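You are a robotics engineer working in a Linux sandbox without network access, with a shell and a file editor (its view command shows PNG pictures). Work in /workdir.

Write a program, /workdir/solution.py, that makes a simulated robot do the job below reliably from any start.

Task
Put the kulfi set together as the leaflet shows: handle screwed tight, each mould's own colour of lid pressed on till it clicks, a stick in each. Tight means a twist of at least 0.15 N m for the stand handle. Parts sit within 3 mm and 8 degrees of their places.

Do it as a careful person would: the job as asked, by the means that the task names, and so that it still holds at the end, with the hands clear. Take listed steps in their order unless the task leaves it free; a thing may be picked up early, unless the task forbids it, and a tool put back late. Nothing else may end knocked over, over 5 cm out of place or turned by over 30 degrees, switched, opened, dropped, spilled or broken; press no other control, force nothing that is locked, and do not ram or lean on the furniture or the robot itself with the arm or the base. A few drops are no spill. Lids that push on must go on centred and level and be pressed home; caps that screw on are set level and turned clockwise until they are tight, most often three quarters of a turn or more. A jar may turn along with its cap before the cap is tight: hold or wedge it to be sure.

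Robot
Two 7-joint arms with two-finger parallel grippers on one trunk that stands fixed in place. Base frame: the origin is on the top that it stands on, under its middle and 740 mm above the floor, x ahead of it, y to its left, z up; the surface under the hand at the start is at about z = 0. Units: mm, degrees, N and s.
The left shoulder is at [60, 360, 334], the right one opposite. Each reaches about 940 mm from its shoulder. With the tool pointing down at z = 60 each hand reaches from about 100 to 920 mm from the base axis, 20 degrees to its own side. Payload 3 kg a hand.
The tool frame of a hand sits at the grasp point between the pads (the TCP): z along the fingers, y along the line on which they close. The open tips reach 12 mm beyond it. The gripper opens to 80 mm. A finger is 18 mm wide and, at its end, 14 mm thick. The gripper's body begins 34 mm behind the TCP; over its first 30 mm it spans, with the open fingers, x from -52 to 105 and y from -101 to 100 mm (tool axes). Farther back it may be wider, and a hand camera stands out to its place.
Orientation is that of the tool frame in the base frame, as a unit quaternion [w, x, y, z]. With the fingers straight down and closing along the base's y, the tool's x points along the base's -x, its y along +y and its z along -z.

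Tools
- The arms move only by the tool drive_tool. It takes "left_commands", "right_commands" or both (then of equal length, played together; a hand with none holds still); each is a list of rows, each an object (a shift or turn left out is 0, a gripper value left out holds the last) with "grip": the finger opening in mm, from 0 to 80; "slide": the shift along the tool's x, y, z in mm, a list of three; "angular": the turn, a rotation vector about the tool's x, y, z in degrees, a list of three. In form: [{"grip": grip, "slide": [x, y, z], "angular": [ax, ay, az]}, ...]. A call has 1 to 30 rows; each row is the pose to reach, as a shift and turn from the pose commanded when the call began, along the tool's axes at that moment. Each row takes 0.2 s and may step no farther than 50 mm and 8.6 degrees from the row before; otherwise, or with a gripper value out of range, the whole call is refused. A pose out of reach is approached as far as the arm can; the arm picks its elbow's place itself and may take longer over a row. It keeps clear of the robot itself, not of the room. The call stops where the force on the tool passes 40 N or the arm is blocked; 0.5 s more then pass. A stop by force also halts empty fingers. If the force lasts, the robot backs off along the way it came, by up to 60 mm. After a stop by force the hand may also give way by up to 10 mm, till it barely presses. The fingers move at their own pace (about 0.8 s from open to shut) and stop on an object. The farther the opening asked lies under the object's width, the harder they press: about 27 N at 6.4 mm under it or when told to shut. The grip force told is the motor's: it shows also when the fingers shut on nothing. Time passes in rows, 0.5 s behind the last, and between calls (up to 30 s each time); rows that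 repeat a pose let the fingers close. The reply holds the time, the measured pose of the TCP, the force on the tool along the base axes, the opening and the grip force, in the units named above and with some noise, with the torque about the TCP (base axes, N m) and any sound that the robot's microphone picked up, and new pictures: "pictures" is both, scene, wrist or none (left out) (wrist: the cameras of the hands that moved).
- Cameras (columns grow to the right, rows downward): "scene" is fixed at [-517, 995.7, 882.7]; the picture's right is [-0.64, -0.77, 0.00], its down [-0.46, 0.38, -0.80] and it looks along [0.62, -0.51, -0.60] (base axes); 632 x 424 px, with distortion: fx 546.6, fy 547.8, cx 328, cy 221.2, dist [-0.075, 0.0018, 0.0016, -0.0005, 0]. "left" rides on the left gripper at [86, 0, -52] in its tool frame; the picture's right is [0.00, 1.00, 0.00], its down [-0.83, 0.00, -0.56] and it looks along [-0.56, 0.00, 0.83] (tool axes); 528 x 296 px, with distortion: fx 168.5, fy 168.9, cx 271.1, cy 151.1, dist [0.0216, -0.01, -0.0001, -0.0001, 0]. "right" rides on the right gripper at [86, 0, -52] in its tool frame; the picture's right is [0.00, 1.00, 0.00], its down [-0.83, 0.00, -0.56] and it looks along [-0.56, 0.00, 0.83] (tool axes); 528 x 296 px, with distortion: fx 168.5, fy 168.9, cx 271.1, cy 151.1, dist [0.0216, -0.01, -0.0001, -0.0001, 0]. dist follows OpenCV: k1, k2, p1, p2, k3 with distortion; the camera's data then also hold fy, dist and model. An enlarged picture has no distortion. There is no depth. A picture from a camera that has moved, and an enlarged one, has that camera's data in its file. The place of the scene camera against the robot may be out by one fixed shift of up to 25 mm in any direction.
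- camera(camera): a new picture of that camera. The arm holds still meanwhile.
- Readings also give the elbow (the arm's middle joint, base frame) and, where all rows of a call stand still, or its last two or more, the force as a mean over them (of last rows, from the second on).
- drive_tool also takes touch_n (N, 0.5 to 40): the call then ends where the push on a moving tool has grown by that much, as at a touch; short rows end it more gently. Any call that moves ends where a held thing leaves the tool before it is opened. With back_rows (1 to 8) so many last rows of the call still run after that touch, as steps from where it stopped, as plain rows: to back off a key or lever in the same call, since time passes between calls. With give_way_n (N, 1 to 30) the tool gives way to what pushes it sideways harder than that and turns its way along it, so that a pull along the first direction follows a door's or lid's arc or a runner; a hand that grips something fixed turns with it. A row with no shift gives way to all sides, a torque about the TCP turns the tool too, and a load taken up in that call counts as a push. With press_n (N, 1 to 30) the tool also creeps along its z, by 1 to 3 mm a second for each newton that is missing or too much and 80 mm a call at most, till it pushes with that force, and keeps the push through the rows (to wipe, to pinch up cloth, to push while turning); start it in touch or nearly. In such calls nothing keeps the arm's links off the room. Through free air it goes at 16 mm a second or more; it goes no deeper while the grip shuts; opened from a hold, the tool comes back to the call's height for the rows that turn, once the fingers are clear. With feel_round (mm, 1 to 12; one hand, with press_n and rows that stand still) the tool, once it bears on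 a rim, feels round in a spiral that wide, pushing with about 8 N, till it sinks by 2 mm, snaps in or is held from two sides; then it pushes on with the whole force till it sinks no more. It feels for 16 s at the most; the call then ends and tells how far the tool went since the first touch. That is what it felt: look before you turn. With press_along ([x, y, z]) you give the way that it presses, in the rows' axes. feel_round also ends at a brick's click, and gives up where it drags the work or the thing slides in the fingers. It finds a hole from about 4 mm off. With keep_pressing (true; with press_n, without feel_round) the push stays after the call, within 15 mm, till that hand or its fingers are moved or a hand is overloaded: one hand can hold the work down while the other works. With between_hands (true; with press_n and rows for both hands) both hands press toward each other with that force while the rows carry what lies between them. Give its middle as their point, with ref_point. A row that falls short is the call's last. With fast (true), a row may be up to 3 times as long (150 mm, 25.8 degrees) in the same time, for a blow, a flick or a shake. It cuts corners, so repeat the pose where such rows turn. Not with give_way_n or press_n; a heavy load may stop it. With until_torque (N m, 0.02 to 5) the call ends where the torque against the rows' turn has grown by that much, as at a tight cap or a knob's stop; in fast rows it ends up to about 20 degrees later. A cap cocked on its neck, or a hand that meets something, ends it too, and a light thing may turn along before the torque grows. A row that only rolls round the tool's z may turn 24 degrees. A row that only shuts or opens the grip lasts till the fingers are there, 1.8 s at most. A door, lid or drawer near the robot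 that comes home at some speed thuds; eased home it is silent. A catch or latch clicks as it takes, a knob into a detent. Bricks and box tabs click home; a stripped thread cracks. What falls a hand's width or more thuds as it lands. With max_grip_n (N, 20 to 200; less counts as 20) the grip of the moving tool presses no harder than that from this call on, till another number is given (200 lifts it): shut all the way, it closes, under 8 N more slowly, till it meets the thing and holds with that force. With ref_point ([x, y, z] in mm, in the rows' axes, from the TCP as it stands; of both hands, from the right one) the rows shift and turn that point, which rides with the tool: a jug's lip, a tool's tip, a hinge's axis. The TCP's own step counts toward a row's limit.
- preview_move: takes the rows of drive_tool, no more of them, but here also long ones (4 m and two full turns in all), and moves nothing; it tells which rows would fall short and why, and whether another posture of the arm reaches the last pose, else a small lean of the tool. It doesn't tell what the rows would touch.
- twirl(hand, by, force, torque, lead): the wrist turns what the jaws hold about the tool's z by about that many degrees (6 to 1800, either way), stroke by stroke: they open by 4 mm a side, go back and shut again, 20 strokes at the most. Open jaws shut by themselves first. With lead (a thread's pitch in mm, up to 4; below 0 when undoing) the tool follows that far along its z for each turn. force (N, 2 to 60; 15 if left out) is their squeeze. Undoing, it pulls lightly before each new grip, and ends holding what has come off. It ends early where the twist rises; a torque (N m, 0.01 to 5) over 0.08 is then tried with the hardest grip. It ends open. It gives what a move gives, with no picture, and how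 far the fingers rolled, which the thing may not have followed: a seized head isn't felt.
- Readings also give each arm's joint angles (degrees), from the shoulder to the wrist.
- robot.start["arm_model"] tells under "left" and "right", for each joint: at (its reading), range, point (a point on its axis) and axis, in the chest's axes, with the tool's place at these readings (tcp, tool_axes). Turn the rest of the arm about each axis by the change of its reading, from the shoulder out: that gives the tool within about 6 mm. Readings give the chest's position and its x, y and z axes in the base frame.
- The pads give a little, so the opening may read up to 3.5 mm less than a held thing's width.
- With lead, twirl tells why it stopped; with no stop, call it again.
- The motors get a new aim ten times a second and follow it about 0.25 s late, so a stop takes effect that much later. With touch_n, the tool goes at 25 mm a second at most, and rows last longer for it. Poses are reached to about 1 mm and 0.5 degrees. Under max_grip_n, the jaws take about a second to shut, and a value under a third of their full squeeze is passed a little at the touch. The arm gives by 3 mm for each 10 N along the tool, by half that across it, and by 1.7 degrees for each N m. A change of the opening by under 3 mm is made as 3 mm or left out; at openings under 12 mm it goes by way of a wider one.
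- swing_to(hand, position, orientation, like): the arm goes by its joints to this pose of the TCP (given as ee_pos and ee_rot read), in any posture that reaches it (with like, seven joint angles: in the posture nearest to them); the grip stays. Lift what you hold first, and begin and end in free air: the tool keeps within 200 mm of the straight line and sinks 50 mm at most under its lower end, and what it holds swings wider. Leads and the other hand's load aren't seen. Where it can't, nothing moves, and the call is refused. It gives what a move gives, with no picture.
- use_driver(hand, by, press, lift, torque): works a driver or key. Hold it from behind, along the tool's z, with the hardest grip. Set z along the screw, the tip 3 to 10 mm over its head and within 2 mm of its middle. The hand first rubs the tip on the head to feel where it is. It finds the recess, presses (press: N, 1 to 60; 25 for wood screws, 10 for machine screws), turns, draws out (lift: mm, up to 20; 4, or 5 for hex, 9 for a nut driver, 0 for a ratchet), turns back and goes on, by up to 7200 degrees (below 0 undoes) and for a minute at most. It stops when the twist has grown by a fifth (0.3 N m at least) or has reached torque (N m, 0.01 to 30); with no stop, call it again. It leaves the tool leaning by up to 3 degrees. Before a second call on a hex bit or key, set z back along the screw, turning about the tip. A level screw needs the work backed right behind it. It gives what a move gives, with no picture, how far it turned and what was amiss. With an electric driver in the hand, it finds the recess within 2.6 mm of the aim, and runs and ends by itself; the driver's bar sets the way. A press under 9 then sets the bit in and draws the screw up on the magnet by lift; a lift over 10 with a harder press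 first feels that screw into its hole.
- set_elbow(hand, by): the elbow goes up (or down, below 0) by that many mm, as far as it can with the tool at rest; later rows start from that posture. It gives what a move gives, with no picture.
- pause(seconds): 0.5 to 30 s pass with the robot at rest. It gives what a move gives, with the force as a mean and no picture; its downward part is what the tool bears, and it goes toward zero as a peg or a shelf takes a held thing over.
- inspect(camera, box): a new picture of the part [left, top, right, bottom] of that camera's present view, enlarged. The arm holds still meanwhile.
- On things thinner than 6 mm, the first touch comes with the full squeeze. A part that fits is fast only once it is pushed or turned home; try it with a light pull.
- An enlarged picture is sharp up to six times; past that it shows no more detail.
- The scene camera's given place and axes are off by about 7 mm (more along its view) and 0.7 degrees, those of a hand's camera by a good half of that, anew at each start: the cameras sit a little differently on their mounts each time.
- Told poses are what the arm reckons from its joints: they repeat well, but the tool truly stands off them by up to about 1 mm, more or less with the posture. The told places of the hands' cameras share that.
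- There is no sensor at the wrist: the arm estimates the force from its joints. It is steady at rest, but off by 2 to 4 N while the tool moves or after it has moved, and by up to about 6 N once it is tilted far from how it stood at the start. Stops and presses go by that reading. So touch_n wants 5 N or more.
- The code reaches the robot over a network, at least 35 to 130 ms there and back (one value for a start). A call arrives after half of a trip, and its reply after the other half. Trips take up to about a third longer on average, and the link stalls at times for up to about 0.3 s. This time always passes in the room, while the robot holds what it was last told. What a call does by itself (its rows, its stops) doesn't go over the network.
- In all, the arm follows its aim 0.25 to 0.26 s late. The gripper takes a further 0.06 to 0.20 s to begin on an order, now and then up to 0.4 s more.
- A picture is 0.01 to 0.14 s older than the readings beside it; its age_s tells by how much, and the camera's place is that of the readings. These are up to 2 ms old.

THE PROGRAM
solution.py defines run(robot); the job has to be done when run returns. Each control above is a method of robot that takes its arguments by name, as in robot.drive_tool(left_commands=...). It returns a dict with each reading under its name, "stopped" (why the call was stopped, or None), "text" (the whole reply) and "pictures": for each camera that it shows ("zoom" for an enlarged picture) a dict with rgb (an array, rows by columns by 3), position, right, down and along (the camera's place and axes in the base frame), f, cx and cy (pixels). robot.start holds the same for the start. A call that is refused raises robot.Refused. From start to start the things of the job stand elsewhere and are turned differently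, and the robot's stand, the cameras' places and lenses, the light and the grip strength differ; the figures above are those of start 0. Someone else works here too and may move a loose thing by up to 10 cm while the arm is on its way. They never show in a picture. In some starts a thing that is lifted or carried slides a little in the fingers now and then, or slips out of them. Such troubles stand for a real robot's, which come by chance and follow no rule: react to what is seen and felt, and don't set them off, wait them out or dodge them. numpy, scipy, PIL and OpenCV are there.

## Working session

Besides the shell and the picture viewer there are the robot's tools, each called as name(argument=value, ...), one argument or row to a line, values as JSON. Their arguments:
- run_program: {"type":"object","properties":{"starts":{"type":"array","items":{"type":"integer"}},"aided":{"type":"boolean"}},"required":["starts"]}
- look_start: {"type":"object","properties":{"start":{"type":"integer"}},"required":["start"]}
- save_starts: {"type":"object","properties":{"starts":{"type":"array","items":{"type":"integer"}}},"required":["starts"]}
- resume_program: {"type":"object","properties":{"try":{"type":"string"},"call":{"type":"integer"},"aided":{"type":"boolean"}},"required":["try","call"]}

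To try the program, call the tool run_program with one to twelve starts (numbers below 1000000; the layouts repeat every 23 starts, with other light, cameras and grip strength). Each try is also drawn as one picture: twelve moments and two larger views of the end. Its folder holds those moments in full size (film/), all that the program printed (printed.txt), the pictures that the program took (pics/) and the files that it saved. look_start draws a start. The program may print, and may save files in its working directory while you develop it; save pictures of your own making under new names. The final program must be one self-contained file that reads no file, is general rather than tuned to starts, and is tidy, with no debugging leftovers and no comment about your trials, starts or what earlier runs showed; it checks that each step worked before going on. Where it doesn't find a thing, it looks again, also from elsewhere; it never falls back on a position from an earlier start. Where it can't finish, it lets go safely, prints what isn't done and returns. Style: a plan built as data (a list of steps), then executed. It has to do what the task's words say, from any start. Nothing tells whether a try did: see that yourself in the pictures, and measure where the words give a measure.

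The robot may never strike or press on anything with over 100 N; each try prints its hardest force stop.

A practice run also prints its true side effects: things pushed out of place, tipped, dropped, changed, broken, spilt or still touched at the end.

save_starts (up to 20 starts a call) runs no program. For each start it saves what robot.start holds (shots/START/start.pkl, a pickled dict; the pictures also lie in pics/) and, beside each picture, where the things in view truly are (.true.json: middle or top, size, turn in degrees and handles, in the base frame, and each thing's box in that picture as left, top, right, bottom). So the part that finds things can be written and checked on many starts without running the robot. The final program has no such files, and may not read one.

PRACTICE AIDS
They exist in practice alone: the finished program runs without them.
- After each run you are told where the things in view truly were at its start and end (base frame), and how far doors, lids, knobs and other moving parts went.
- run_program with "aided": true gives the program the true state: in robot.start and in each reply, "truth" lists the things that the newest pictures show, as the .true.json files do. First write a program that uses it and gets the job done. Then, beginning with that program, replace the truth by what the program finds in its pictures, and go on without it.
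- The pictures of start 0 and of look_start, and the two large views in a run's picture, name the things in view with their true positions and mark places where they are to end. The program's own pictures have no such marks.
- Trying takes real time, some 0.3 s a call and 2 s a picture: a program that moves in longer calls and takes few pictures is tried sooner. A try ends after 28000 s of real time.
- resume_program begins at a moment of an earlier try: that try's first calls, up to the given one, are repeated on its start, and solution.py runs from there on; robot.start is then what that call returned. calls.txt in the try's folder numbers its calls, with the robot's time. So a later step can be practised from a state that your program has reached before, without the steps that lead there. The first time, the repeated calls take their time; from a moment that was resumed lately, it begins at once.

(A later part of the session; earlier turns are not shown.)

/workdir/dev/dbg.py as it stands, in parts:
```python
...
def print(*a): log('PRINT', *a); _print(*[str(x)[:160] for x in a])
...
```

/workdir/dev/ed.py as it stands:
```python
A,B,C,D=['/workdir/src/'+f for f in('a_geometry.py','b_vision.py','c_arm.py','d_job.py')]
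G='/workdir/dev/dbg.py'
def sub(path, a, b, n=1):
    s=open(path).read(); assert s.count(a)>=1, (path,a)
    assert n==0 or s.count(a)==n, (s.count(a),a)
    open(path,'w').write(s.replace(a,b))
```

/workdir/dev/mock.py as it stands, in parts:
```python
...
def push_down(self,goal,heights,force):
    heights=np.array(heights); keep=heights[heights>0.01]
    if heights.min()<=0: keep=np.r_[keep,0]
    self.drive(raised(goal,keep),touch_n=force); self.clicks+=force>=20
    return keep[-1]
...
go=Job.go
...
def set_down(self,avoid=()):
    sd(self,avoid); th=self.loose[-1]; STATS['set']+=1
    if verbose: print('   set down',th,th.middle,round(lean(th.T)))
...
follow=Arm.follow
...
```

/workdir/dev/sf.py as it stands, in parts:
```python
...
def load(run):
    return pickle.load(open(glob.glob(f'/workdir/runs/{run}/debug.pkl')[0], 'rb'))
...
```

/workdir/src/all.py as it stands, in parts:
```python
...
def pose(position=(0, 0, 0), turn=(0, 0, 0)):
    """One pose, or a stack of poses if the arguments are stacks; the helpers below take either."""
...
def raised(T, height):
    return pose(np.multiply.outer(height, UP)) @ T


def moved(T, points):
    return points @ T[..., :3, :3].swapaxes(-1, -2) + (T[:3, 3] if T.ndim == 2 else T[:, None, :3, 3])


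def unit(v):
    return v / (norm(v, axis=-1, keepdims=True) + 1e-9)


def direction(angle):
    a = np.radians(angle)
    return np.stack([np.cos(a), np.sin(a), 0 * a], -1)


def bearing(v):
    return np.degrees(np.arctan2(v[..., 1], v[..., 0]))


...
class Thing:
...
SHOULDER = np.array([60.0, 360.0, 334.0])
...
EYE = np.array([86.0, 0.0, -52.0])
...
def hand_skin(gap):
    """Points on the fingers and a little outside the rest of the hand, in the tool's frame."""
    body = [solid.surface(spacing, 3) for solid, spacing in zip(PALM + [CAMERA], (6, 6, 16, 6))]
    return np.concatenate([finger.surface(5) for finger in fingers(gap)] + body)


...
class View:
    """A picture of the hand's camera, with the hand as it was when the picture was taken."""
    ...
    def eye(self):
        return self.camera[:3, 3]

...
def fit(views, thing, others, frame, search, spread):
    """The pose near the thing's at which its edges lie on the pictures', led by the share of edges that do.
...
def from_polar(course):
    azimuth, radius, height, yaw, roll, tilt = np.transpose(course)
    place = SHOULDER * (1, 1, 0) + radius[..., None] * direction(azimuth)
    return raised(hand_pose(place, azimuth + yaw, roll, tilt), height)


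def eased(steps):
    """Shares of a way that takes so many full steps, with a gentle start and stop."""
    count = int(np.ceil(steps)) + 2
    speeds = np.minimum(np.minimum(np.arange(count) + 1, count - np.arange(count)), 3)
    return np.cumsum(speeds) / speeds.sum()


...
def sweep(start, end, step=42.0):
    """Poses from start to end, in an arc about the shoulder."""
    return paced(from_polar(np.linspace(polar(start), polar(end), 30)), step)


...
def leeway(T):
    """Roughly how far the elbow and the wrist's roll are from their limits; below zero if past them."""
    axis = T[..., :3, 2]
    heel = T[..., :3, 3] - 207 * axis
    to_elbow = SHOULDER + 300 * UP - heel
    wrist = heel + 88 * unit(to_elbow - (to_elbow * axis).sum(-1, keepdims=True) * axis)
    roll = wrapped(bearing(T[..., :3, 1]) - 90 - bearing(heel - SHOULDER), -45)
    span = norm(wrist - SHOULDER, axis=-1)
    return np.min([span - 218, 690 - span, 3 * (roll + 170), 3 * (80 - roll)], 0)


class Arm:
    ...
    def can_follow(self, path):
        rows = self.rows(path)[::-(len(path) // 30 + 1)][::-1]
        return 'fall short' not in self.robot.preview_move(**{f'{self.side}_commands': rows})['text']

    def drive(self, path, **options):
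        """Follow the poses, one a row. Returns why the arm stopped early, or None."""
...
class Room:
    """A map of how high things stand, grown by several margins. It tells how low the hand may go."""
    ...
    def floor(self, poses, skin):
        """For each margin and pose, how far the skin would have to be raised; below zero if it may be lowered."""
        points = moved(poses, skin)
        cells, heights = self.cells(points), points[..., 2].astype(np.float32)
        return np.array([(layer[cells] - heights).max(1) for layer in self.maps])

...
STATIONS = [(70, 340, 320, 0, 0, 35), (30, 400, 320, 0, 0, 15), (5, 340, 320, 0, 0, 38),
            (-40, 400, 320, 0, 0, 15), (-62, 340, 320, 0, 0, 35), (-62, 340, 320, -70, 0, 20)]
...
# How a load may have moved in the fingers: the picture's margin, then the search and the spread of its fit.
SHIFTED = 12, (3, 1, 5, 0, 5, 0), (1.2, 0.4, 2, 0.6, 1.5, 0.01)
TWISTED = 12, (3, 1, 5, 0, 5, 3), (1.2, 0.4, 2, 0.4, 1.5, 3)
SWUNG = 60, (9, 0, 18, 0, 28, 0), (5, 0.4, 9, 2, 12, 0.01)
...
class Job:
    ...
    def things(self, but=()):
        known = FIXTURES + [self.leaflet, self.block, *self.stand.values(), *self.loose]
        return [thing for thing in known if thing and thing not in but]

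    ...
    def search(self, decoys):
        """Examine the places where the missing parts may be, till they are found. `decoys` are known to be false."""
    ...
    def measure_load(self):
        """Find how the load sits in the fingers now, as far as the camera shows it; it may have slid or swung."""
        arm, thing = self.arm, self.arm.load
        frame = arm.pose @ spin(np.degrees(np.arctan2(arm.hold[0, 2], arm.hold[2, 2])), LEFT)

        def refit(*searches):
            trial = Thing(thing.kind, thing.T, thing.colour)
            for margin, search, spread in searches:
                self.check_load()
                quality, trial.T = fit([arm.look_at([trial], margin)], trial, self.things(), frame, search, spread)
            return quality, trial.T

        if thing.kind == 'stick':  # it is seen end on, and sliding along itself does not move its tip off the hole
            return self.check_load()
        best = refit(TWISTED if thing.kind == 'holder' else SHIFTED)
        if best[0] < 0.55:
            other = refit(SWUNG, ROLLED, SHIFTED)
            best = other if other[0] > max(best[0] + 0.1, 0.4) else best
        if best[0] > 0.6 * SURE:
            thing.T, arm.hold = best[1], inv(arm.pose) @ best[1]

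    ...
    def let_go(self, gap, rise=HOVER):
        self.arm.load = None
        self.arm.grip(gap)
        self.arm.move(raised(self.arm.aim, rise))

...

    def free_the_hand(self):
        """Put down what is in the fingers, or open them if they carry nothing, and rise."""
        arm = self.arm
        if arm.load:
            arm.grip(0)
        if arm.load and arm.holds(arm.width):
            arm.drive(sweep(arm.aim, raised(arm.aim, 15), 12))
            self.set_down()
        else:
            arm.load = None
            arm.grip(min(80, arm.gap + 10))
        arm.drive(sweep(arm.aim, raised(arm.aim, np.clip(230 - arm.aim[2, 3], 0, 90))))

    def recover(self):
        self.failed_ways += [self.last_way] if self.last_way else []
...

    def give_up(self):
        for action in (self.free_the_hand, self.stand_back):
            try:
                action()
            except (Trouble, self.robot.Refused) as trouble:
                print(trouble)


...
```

run_program(
  starts=[61],
)

```text
start 61: the program ran to its end; ended at 27 s after 126 calls; force stops 0; side effects: none; picture: runs/036_start61/film.png
truly, at the start (base frame, mm): kulfi stand base middle [248.0, 185.0, 37.0], turned -104.0 degrees; mould holder middle [448.0, 136.0, 11.0], turned -83.0 degrees; kulfi mould middle [190.0, 423.0, 43.0], turned -124.0 degrees; kulfi mould middle [470.0, 361.0, 43.0], turned -66.0 degrees; kulfi mould middle [322.0, 441.0, 43.0], turned -57.0 degrees; kulfi mould middle [272.0, 511.0, 43.0], turned -59.0 degrees; kulfi mould middle [164.0, 579.0, 43.0], turned -81.0 degrees; kulfi mould middle [454.0, 538.0, 43.0], turned -111.0 degrees; stand handle middle [211.0, 489.0, 44.0], turned -103.0 degrees; mould lid middle [268.0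, 11.0, 10.0], turned -87.0 degrees; mould lid middle [424.0, -19.0, 10.0], turned -104.0 degrees; mould lid middle [350.0, -9.0, 10.0], turned -84.0 degrees; mould lid middle [259.0, -73.0, 10.0], turned -73.0 degrees; mould lid middle [357.0, -95.0, 10.0], turned -106.0 degrees; mould lid middle [450.0, -121.0, 10.0], turned -58.0 degrees; leaflet middle [677.0, 227.0, 133.0], turned -88.0 degrees
truly, at the end (base frame, mm): kulfi stand base middle [248.0, 185.0, 37.0], turned -104.0 degrees; mould holder middle [448.0, 136.0, 11.0], turned -83.0 degrees; bamboo stick middle [128.0, -68.0, 67.0], turned -107.0 degrees; kulfi mould middle [470.0, 361.0, 43.0], turned -66.0 degrees; bamboo stick middle [118.0, -101.0, 67.0], turned -107.0 degrees; kulfi mould middle [322.0, 441.0, 43.0], turned -57.0 degrees; bamboo stick middle [108.0, -133.0, 67.0], turned -107.0 degrees; kulfi mould middle [272.0, 511.0, 43.0], turned -59.0 degrees; bamboo stick middle [99.0, -166.0, 67.0], turned -107.0 degrees; kulfi mould middle [454.0, 538.0, 43.0], turned -111.0 degrees; mould lid middle [268.0, 11.0, 10.0], turned -87.0 degrees; mould lid middle [424.0, -19.0, 10.0], turned -104.0 degrees; mould lid middle [350.0, -9.0, 10.0], turned -84.0 degrees; mould lid middle [259.0, -73.0, 10.0], turned -73.0 degrees; mould lid middle [357.0, -95.0, 10.0], turned -106.0 degrees; mould lid middle [450.0, -121.0, 10.0], turned -58.0 degrees
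The kulfi set is put together.
```

```bash
cd /workdir && grep -E "probe|right" runs/036_start61/log.txt | cut -c1-150
```

```text
0 STEP #0 lift the right arm out of the way cpu 0
5 STEP #2 probe cpu 0
6 right [-66.9, -358.0, 635.1] [3.5, -37.3, 7.0, 95.3, 5.0, 121.8, 11.7] [295.2, -275.4, 699.6]
12 probe 91 -199 tilt -27 ['260:other arm', '260:other arm', "100:ot's body"]
12 probe 91 -199 tilt -9 ['190:other arm', '190:other arm', "100:ot's body"]
12 probe 91 -199 tilt 0 ['100:other arm', '100:other arm', "100:ot's body"]
12 probe 91 -199 tilt 18 ['100:other arm', '100:other arm', "100:ot's body"]
12 probe 91 -199 tilt 36 ['90:other arm', '90:other arm', "100:ot's body"]
12 probe 80 -231 tilt -27 ["100:ot's body", '200:other arm', "100:ot's body"]
12 probe 80 -231 tilt -9 ["100:ot's body", '100:other arm', "100:ot's body"]
12 probe 80 -231 tilt 0 ['100:other arm', '100:other arm', "100:ot's body"]
12 probe 80 -231 tilt 18 ['90:other arm', '90:other arm', "100:ot's body"]
12 probe 80 -231 tilt 36 ['90:other arm', '90:other arm', "100:ot's body"]
12 probe 130 -231 tilt -27 ['280:other arm', '240:other arm', "100:ot's body"]
12 probe 130 -231 tilt -9 ["100:ot's body", '150:other arm', "100:ot's body"]
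12 probe 130 -231 tilt 0 ['100:other arm', '100:other arm', "100:ot's body"]
12 probe 130 -231 tilt 18 ['90:other arm', '100:other arm', "100:ot's body"]
12 probe 130 -231 tilt 36 ['90:other arm', '90:other arm', "100:ot's body"]
12 probe 180 -260 tilt -27 ['ok', "100:ot's body", '100:other arm']
12 probe 180 -260 tilt -9 ['ok', "100:ot's body", "100:ot's body"]
12 probe 180 -260 tilt 0 ['ok', "100:ot's body", "100:ot's body"]
12 probe 180 -260 tilt 18 ['100:other arm', '100:other arm', "100:ot's body"]
12 probe 180 -260 tilt 36 ['90:other arm', "100:ot's body", "100:ot's body"]
12 probe 40 -200 tilt -27 ["100:ot's body", "200:ot's body", "100:ot's body"]
12 probe 40 -200 tilt -9 ["100:ot's body", '130:other arm', '100:other arm']
12 probe 40 -200 tilt 0 ['100:other arm', '100:other arm', '100:other arm']
12 probe 40 -200 tilt 18 ['100:other arm', '90:other arm', "100:ot's body"]
12 probe 40 -200 tilt 36 ['90:other arm', '90:other arm', "100:ot's body"]
12 probe 100 -170 tilt -27 ['ok', "230:ot's body", "100:ot's body"]
12 probe 100 -170 tilt -9 ['ok', 'ok', "100:ot's body"]
12 probe 100 -170 tilt 0 ['260:other arm', '260:other arm', "100:ot's body"]
12 probe 100 -170 tilt 18 ['100:other arm', '100:other arm', "100:ot's body"]
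12 probe 100 -170 tilt 36 ['90:other arm', '100:other arm', "100:ot's body"]
12 probe 200 -320 tilt -27 ['ok', "100:ot's body", '100:other arm']
12 probe 200 -320 tilt -9 ['100:other arm', "100:ot's body", "100:ot's body"]
12 probe 200 -320 tilt 0 ['100:other arm', "100:ot's body", "100:ot's body"]
12 probe 200 -320 tilt 18 ['100:other arm', "100:ot's body", '230:other arm']
12 probe 200 -320 tilt 36 ['90:other arm', "100:ot's body", 'ok']
12 probe 230 -360 tilt -27 ['ok', "100:ot's body", '100:other arm']
12 probe 230 -360 tilt -9 ['ok', "100:ot's body", "100:ot's body"]
12 probe 230 -360 tilt 0 ['100:other arm', "100:ot's body", "100:ot's body"]
12 probe 230 -360 tilt 18 ['100:other arm', "100:ot's body", '350:stretched']
12 probe 230 -360 tilt 36 ['90:other arm', '90:stretched', '100:stretched']
```

```bash
cd /workdir && cat dev/tload.py; cat > dev/tload2.py <<'EOF'
import sys, pickle, glob; sys.path.insert(0,'/workdir/src')
from all import *
np.set_printoptions(precision=1, suppress=True, linewidth=220)
def unpack(d):
    v=View(d['picture'],np.eye(4),np.eye(4),d['gap'],d['table']); v.camera,v.hand=d['camera'],d['hand']; return v
for f in sorted(glob.glob('/workdir/runs/03[2345]_*/debug.pkl')):
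    try: D=pickle.load(open(f,'rb'))
    except Exception: continue
    for k,F in enumerate(D['fits']):
        kind,T,col=F['thing']
        if kind in('mould','handle') and tuple(F['search'])==SHIFTED[1]:
            v=unpack(F['views'][0]); th=Thing(kind,T,col)
            ang=np.degrees(np.arccos(abs(unit(th.middle-v.eye)@T[:3,2])))
            if ang<42:
                q,T2=fit([v],th,[Thing(*o) for o in F['others']],F['frame'],(3,1,5,0,0,0),(1.2,0.4,2,0.6,0.5,0.01))
                def d(T2):
                    x=inv(F['frame'])@T2@inv(T)@F['frame']; return f"{x[:3,3]} {Rotation.from_matrix(x[:3,:3]).as_rotvec(degrees=True)[1]:.1f}"
                print(f.split('/')[-2],k,kind,f'ang {ang:.0f} old q {F["q"]:.2f}',d(F['after']),f'| new q {q:.2f}',d(T2))
EOF
python3 dev/tload2.py | cut -c1-140 | head -70
```

```text
import sys,glob; sys.path.insert(0,'/workdir/dev')
from sf import *
from collections import defaultdict
R=defaultdict(list)
for d in sorted(glob.glob('/workdir/runs/03[2-5]_start*/debug.pkl')):
    run=d.split('/')[-2]; F=load(run)['fits']
    for k,f in enumerate(F):
        if f['thing'][0] in('mould','handle') and tuple(f['search'])==SHIFTED[1] and F[k-1]['thing'][0]==f['thing'][0] and F[k-1]['search'][0]==12:
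            v=mkview(f['views'][0]); T=f['thing'][1]; a=np.degrees(np.arccos(unit(v.eye-v.hand[:3,3])@T[:3,2]))
            dd=inv(f['frame'])@f['after']@inv(T)@f['frame']; turn=Rotation.from_matrix(dd[:3,:3]).as_rotvec(degrees=True)[1]
            s=f"{turn:.0f}/{f['q']:.2f}"
            if a<36:
                q,T1=fit([v],Thing(*f['thing']),[Thing(*o) for o in f['others']],f['frame'],(3,1,5,0,0,0),(1.2,.4,2,.6,.5,.01)); s+=f"({run[4:]}:{k} {q:.2f} {(inv(f['frame'])@T1@inv(T)@f['frame'])[:3,3]})"
            R[f['thing'][0],int(round(a/9)*9)].append(s)
for k in sorted(R): print(k,len(R[k]),' '.join(R[k][:28]))
032_start23 16 handle ang 17 old q 0.79 [ 0.1  0.1 -0.6] 0.1 | new q 0.79 [ 0.1  0.1 -0.6] 0.1
032_start23 31 mould ang 38 old q 0.69 [-1.6 -0.6  2.4] -0.9 | new q 0.66 [-1.4 -0.5  2.1] -0.7
032_start23 33 mould ang 37 old q 0.70 [0.1 0.2 0. ] -0.1 | new q 0.68 [ 1.7  0.2 -2.2] 0.5
032_start23 35 mould ang 37 old q 0.70 [-0.2  0.   0.1] 0.0 | new q 0.69 [ 1.5  0.  -2.1] 0.6
032_start23 37 mould ang 37 old q 0.71 [ 0.  -0.   0.1] -0.3 | new q 0.72 [ 1.6 -0.1 -2. ] 0.3
032_start23 39 mould ang 37 old q 0.70 [ 1.4 -0.2 -2.2] 1.0 | new q 0.69 [-0.2 -0.2  0. ] 0.3
032_start23 43 mould ang 38 old q 0.66 [-0.4  0.3  0.4] -0.2 | new q 0.67 [-0.4  0.3  0.4] -0.2
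032_start23 47 mould ang 38 old q 0.75 [0.1 0.6 0.4] -0.3 | new q 0.75 [0.1 0.6 0.4] -0.3
032_start23 59 mould ang 30 old q 0.62 [ 0.7 -0.8  0.7] -0.4 | new q 0.62 [ 0.7 -0.8  0.7] -0.3
032_start25 14 handle ang 42 old q 0.79 [-0.7 -0.   0.6] -0.4 | new q 0.81 [-0.7 -0.   0.5] -0.3
032_start25 29 mould ang 35 old q 0.64 [-0.2  0.2  0.7] -0.5 | new q 0.65 [-0.2  0.2  0.7] -0.5
032_start25 33 mould ang 35 old q 0.73 [-0.6  0.1  0.3] -0.4 | new q 0.73 [-0.6  0.1  0.3] -0.3
032_start25 45 mould ang 28 old q 0.65 [-0.7  0.2  0.8] -0.3 | new q 0.65 [-0.8  0.2  1. ] -0.1
032_start33 25 mould ang 38 old q 0.74 [ 0.1 -0.7  0.6] -0.4 | new q 0.73 [ 0.2 -0.7  0.6] -0.4
032_start33 29 mould ang 32 old q 0.63 [-0.4 -0.4  0.7] -0.4 | new q 0.63 [-0.4 -0.4  0.7] -0.3
032_start33 33 mould ang 39 old q 0.76 [-0.5  0.3  0.9] -0.4 | new q 0.75 [-0.5  0.3  0.9] -0.4
032_start34 33 mould ang 37 old q 0.58 [-0.7  0.8  0.6] -0.6 | new q 0.59 [-0.6  0.7  0.6] -0.5
032_start34 37 mould ang 37 old q 0.66 [-0.7  0.2  1.5] -0.3 | new q 0.66 [-0.6  0.2  1.5] -0.2
033_start24 16 handle ang 17 old q 0.71 [-0.5  0.5  0.6] -0.4 | new q 0.71 [-0.4  0.5  0.5] -0.3
033_start24 29 mould ang 37 old q 0.61 [-2.5 -0.2 -5.7] -0.3 | new q 0.62 [-2.4 -0.2 -5.9] -0.2
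033_start24 31 mould ang 34 old q 0.74 [ 0.1  0.1 -0.4] 0.2 | new q 0.75 [ 0.   0.1 -0.3] 0.2
033_start24 33 mould ang 34 old q 0.67 [ 1.9 -0.2 -2.4] 1.3 | new q 0.68 [ 0.2 -0.3 -0. ] 0.6
033_start24 37 mould ang 37 old q 0.70 [-1.1  0.2  0.9] -0.5 | new q 0.68 [-1.   0.2  0.9] -0.4
033_start24 53 mould ang 22 old q 0.67 [ 0.3 -0.1  1.1] -0.3 | new q 0.67 [ 0.2 -0.1  1.1] -0.2
033_start26 16 handle ang 32 old q 0.68 [ 0.4 -0.1 -0.5] -0.3 | new q 0.68 [ 0.5 -0.1 -0.5] -0.2
033_start26 41 mould ang 39 old q 0.28 [-3.   0.6 -3.8] 3.1 | new q 0.18 [-1.4  0.4 -3.9] -0.1
033_start26 44 mould ang 36 old q 0.73 [ 0.1 -0.  -0.1] 0.0 | new q 0.73 [ 0.1 -0.  -0.1] 0.0
033_start26 46 mould ang 36 old q 0.77 [ 0.6 -0.1  0.2] 0.1 | new q 0.76 [ 0.6 -0.1  0.2] 0.1
033_start26 55 mould ang 39 old q 0.56 [ 0.1 -0.1 -0.2] -0.2 | new q 0.56 [ 0.1 -0.1 -0.2] -0.2
033_start26 64 mould ang 39 old q 0.75 [-1.3  0.1  1.8] -0.7 | new q 0.73 [ 0.2  0.1 -0. ] -0.1
033_start26 66 mould ang 38 old q 0.73 [-0.1 -0.2  0.1] -0.1 | new q 0.73 [-0.1 -0.2  0.1] -0.1
033_start26 68 mould ang 38 old q 0.75 [-0.1  0.2 -0.1] 0.1 | new q 0.72 [ 1.2  0.2 -1.6] 0.6
033_start26 72 mould ang 18 old q 0.80 [ 0.3 -0.1  0.2] -0.2 | new q 0.80 [ 0.3 -0.1  0.2] -0.2
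033_start26 80 mould ang 2 old q 0.52 [0.6 0.6 3.5] -0.0 | new q 0.53 [0.6 0.6 3.5] -0.0
033_start26 83 mould ang 11 old q 0.75 [ 0.  0. -0.] 0.0 | new q 0.75 [ 0.  0. -0.] 0.0
033_start26 90 mould ang 18 old q 0.63 [-1.   0.6  0.2] -0.7 | new q 0.61 [-1.   0.6  0.5] -0.1
033_start27 16 handle ang 17 old q 0.73 [ 0.1  0.4 -0. ] -0.2 | new q 0.72 [ 0.1  0.4 -0.1] -0.1
033_start27 29 mould ang 37 old q 0.69 [ 0.4 -0.5  0.5] -0.3 | new q 0.69 [ 0.4 -0.5  0.5] -0.3
033_start27 33 mould ang 37 old q 0.64 [-0.5  0.2  0.2] -0.3 | new q 0.63 [-0.5  0.2  0.2] -0.2
033_start27 37 mould ang 38 old q 0.75 [-0.1  0.6  0.4] -0.3 | new q 0.52 [ 0.3 -0.2  1.3] 0.2
033_start27 41 mould ang 16 old q 0.75 [0.  1.  0.4] -0.3 | new q 0.75 [0.1 1.  0.3] -0.3
033_start28 16 handle ang 19 old q 0.69 [-0.3  0.3  0.9] -0.2 | new q 0.69 [-0.3  0.3  0.9] -0.2
033_start28 29 mould ang 39 old q 0.63 [-0.9  0.1  0.3] -0.4 | new q 0.63 [-0.9  0.1  0.3] -0.3
033_start28 33 mould ang 39 old q 0.58 [-0.7  0.8  0.6] -0.6 | new q 0.49 [-0.   0.   1.2] -0.0
033_start28 41 mould ang 32 old q 0.74 [-0.6  0.6  0.5] -0.6 | new q 0.73 [-0.5  0.6  0.5] -0.5
033_start28 49 mould ang 32 old q 0.66 [-1.9  0.5  2.8] -1.2 | new q 0.52 [ 0.1 -0.2  1.7] -0.0
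033_start30 14 handle ang 17 old q 0.76 [ 0.3 -0.1  0.3] -0.1 | new q 0.76 [ 0.3 -0.1  0.3] -0.1
033_start30 27 mould ang 37 old q 0.76 [-0.1 -0.3  0.5] -0.5 | new q 0.75 [-0.1 -0.3  0.5] -0.4
033_start30 31 mould ang 38 old q 0.62 [-0.5 -0.2  0.2] -0.4 | new q 0.64 [-0.4 -0.2  0.1] -0.4
033_start30 39 mould ang 10 old q 0.95 [-0.1 -0.5  1.1] -0.3 | new q 0.89 [-0.1 -0.5  1.1] -0.0
033_start30 45 mould ang 37 old q 0.63 [-0.   0.4  0.5] -0.5 | new q 0.63 [-0.   0.4  0.6] -0.4
033_start30 49 mould ang 23 old q 0.61 [ 0.6 -0.1  1.4] -0.3 | new q 0.60 [ 0.5 -0.1  1.5] -0.1
033_start31 14 handle ang 9 old q 0.66 [-0.3 -0.4  1. ] -0.3 | new q 0.65 [-0.3 -0.4  1. ] -0.3
033_start31 27 mould ang 30 old q 0.75 [-0.6  0.3 -0.2] -0.6 | new q 0.72 [-0.7  0.2 -0.1] -0.4
033_start31 31 mould ang 22 old q 0.70 [-0.5 -0.2  0.3] -0.5 | new q 0.70 [-0.5 -0.2  0.2] -0.4
033_start31 43 mould ang 23 old q 0.62 [-0.9  0.5  0.3] -0.4 | new q 0.60 [-1.   0.5  0.4] -0.2
033_start31 48 mould ang 23 old q 0.79 [-0.2 -0.2  0. ] -0.4 | new q 0.79 [-0.1 -0.2  0. ] -0.4
033_start31 88 mould ang 37 old q 0.62 [-0.4 -0.  -1.1] -0.6 | new q 0.62 [-0.2 -0.  -1.3] -0.5
033_start35 22 handle ang 18 old q 0.70 [ 0.4 -0.6 -0.3] -0.2 | new q 0.70 [ 0.4 -0.6 -0.4] -0.2
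033_start35 37 mould ang 38 old q 0.74 [-0.3  0.6 -0.5] -0.4 | new q 0.74 [-0.3  0.6 -0.5] -0.4
033_start35 41 mould ang 38 old q 0.65 [ 0.3  0.  -0.3] -0.6 | new q 0.64 [ 0.2  0.  -0.3] -0.4
033_start35 45 mould ang 38 old q 0.73 [-0.3 -0.5 -0.1] -0.5 | new q 0.73 [-0.2 -0.5 -0.1] -0.4
033_start35 49 mould ang 24 old q 0.72 [ 0.  -0.1 -0.1] -0.5 | new q 0.71 [ 0.  -0.1 -0.1] -0.4
033_start35 57 mould ang 30 old q 0.59 [-1.1  0.6 -0.9] -0.2 | new q 0.59 [-1.2  0.6 -0.8] -0.1
034_start32 16 handle ang 3 old q 0.84 [-0.2  0.7  0.1] -0.0 | new q 0.84 [-0.2  0.7  0.1] -0.0
034_start32 29 mould ang 29 old q 0.82 [-0.3 -0.1 -0. ] -0.7 | new q 0.82 [-0.3 -0.1 -0. ] -0.6
034_start32 33 mould ang 36 old q 0.61 [-0.3  0.2 -0.4] -0.8 | new q 0.59 [-0.3  0.3 -0.4] -0.6
034_start32 37 mould ang 36 old q 0.67 [-0.4  0.4  0.4] -0.8 | new q 0.68 [-0.4  0.4  0.4] -0.7
034_start32 41 mould ang 4 old q 0.84 [-0.8  0.2  0.6] 0.1 | new q 0.84 [-0.8  0.2  0.6] 0.0
034_start32 47 mould ang 28 old q 0.78 [ 0.3  0.5 -0.4] -0.7 | new q 0.76 [ 0.3  0.5 -0.5] -0.6
```

```bash
cd /workdir && python3 dev/tload2.py > /tmp/tl2.txt; wc -l /tmp/tl2.txt; python3 - <<'EOF'
import re
for l in open('/tmp/tl2.txt'):
    m=re.search(r'ang (\d+) old q ([\d.]+) \[(.*?)\] (\S+) \| new q ([\d.]+) \[(.*?)\] (\S+)',l)
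    if abs(float(m[4]))>1.5 or float(m[5])<0.5 or float(m[2])<0.5: print(l.strip()[:140])
EOF
```

```text
190 /tmp/tl2.txt
033_start26 41 mould ang 39 old q 0.28 [-3.   0.6 -3.8] 3.1 | new q 0.18 [-1.4  0.4 -3.9] -0.1
033_start28 33 mould ang 39 old q 0.58 [-0.7  0.8  0.6] -0.6 | new q 0.49 [-0.   0.   1.2] -0.0
034_start36 54 mould ang 17 old q 0.48 [ 0.   0.7 -1.8] -2.6 | new q 0.66 [-0.7  0.8 -0.2] -0.0
034_start36 57 mould ang 15 old q 0.36 [ 3.   0.3 -4.1] -3.9 | new q 0.34 [ 1.6  0.7 -1.4] 0.2
034_start36 59 mould ang 15 old q 0.42 [ 2.8  0.4 -2.3] -5.1 | new q 0.56 [-0.   0.4  1. ] 0.1
034_start36 62 mould ang 13 old q 0.44 [ 0.3  0.3 -2.4] 0.7 | new q 0.35 [ 0.6  0.4 -2.9] -0.2
034_start36 69 mould ang 17 old q 0.41 [ 3.4 -0.  -4.5] -1.2 | new q 0.66 [ 0.3 -0.   0.2] 0.0
034_start36 72 mould ang 10 old q 0.65 [-0.1  0.   0.6] 1.7 | new q 0.67 [ 0. -0. -0.] -0.1
034_start37 31 mould ang 39 old q 0.58 [ 0.3 -0.4 -0.2] -0.3 | new q 0.41 [-0.3 -0.4  1. ] -0.3
034_start39 33 mould ang 39 old q 0.44 [-0.7 -0.6  2.4] 0.5 | new q 0.46 [-1.  -0.7  2.4] 0.4
034_start40 49 mould ang 37 old q 0.36 [ 0.6 -0.4 -0.4] 0.8 | new q 0.35 [-0.1 -0.2 -0.1] 0.2
035_start47 46 mould ang 38 old q 0.76 [-2.3  0.1  0.2] -1.7 | new q 0.52 [ 0.1  0.3 -0.9] -0.2
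035_start47 55 mould ang 25 old q 0.67 [-0.3 -0.5  0.8] -2.2 | new q 0.50 [ 0.4 -0.6  1.2] -0.2
035_start47 65 mould ang 17 old q 0.67 [ 1.6 -0.8  0.9] 1.8 | new q 0.63 [ 1.9 -0.8  0.3] 0.5
035_start49 31 mould ang 30 old q 0.15 [-1.  -0.6 -2.8] -3.3 | new q 0.16 [-1.9 -0.3 -3. ] 0.1
035_start65 31 mould ang 37 old q 0.46 [ 0.4 -0.2  1.1] 0.1 | new q 0.55 [0.3 0.5 0.3] -0.2
035_start65 50 mould ang 16 old q 0.58 [-0.   0.3 -1. ] -3.6 | new q 0.68 [-0.7  0.4  0.5] -0.1
035_start65 52 mould ang 14 old q 0.63 [ 0.1 -0.  -1.9] -4.1 | new q 0.61 [-0.2  0.2 -0.5] -0.1
035_start65 54 mould ang 11 old q 0.72 [-0.1  0.2  0.8] 1.7 | new q 0.69 [ 0.   0.1 -0. ] -0.3
035_start65 56 mould ang 12 old q 0.46 [ 2.4 -0.1 -4.1] 1.5 | new q 0.44 [ 2.4 -0.1 -4.2] 0.6
035_start65 59 mould ang 14 old q 0.67 [ 0.2 -0.  -1.3] -4.6 | new q 0.64 [-0.1 -0.   0.4] 0.1
```

```bash
cd /workdir && python3 - <<'EOF'
import sys; sys.path.insert(0,'dev')
from ed import *
sub(D, """SHIFTED = 12, (3, 1, 5, 0, 5, 0), (1.2, 0.4, 2, 0.6, 1.5, 0.01)
""", """SLID = 12, (3, 1, 5, 0, 0, 0), (1.2, 0.4, 2, 0.6, 0.5, 0.01)
SHIFTED = 12, (3, 1, 5, 0, 5, 0), (1.2, 0.4, 2, 0.6, 1.5, 0.01)
""")
sub(D, """        best = refit(TWISTED if thing.kind == 'holder' else SHIFTED)
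        if best[0] < 0.55:
""", """        end_on = thing.kind == 'mould' and abs(unit(thing.middle - moved(arm.pose, EYE)) @ thing.T[:3, 2]) > 0.92
        best = refit(TWISTED if thing.kind == 'holder' else SLID if end_on else SHIFTED)
        if best[0] < (0.4 if end_on else 0.55):
""")
sub(C, '''    """Roughly how far the elbow and the wrist's roll are from their limits; below zero if past them."""
''', '''    """Roughly how far the elbow and the wrist's roll are from their limits, and the hand from the other arm."""
''')
sub(C, """    return np.min([span - 218, 690 - span, 3 * (roll + 170), 3 * (80 - roll)], 0)
""", """    apart = np.min([norm(T[..., :3, 3] - back * axis - SHOULDER * (1, -1, 1), axis=-1) for back in (60, 130, 207)], 0)
    return np.min([span - 218, 690 - span, 3 * (roll + 170), 3 * (80 - roll), (apart - 182) / 2], 0)
""")
sub(D, '''    def free_the_hand(self):
''', '''    def edge_out(self):
        """Move a little way on the level, out of a corner from which no route leads."""
        arm, room = self.arm, Room(self.things())
        skin = np.r_[hand_skin(round(arm.gap)), moved(arm.hold, arm.load.shape.skin)]
        homeward = bearing((from_polar(STATIONS[2]) - arm.aim)[:3, 3])
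        for turn in (0, 45, -45, 90, -90):
            path = pose(np.outer(eased(5), 80 * direction(homeward + turn))) @ arm.aim
            if room.floor(path, skin)[1].max() < 0 and arm.can_follow(path):
                return arm.follow(path)

    def free_the_hand(self):
''')
sub(D, """            arm.drive(sweep(arm.aim, raised(arm.aim, 15), 12))
            self.set_down()
        else:
""", """            arm.drive(sweep(arm.aim, raised(arm.aim, 15), 12))
            try:
                self.set_down()
            except NoWay:
                self.edge_out()
                self.set_down()
        else:
""")
sub(D, """    def give_up(self):
        for action in (self.free_the_hand, self.stand_back):
""", '''    def lower_load(self):
        """The last resort with something in the fingers: straight down till it touches, and let go."""
        arm = self.arm
        if arm.load:
            arm.push_down(arm.aim, -np.arange(4, arm.aim[2, 3], 4), 7)
            self.let_go(arm.width + 12)

    def give_up(self):
        for action in (self.free_the_hand, self.lower_load, self.stand_back):
''')
EOF
dev/build 99; TAIL=3 dev/mockall 0 15 14 8 13; python3 dev/mock.py 15 0 v | tail -22 | cut -c1-150
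```

```text
1808 src/all.py
15 t=943 cpu=39 worst 6.3 at calibrate the camera rows 2933 stand [378. 138.   0.] {'slips': 0, 'set': 2, 'room': 0, 'slide': 1, 'fail': 0} {}
14 t=933 cpu=38 worst 6.4 at calibrate the camera rows 2884 stand [384. 144.   0.] {'slips': 0, 'set': 2, 'room': 0, 'slide': 1, 'fail': 0} {}
8 t=910 cpu=37 worst 6.6 at calibrate the camera rows 2820 stand [390. 156.   0.] {'slips': 0, 'set': 1, 'room': 0, 'slide': 1, 'fail': 0} {}
13 t=979 cpu=39 worst 6.0 at calibrate the camera rows 3019 stand [378. 138.   0.] {'slips': 0, 'set': 4, 'room': 0, 'slide': 1, 'fail': 0} {}
    go [-43. 397. 107. -41.  -0.  -0.] cost 4.4 rise 0.0 None t=722
put a stick in lid 1
    go [-81. 435. 109. -15.   0.  -0.] cost 184.0 rise 0.0 0 t=736
    go [-38. 439. 115. -10.  -0.  -0.] cost 1.4 rise 15.9 None t=752
put a stick in lid 2
    go [-83. 465. 109. -13.   0.  -0.] cost 184.3 rise 0.0 0 t=771
    go [-31. 435. 115.  19.  -0.  -0.] cost 1.7 rise 15.8 None t=790
put a stick in lid 3
    go [-85. 496. 109. -11.   0.  -0.] cost 185.0 rise 0.0 0 t=808
    go [-27. 387. 115. -81.  -0.  -0.] cost 2.4 rise 17.8 None t=828
put a stick in lid 4
    go [-86. 527. 109. -10.   0. -18.] cost 186.9 rise 0.0 0 t=846
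    go [-31. 338. 115. -77.  -0. -18.] cost 4.5 rise 7.6 None t=865
put a stick in lid 5
    go [-87. 559. 109. -21.   0. -18.] cost 189.7 rise 0.0 0 t=883
    go [-40. 343. 115.  58.  -0. -18.] cost 5.2 rise 16.6 None t=902
put a stick in lid 6
    go [-88. 591. 109.  -8.   0. -27.] cost 191.6 rise 0.0 0 t=921
    go [-43. 397. 115.  43.  -0. -27.] cost 5.2 rise 9.4 None t=940
take the hand clear
    go [ 30. 400. 320.   0.   0.  15.] cost 0.0 rise 0.0 None t=958
15 t=958 cpu=53 worst 6.3 at calibrate the camera rows 2933 stand [378. 138.   0.] {'slips': 0, 'set': 2, 'room': 0, 'slide': 1, 'fail': 0} {}
```

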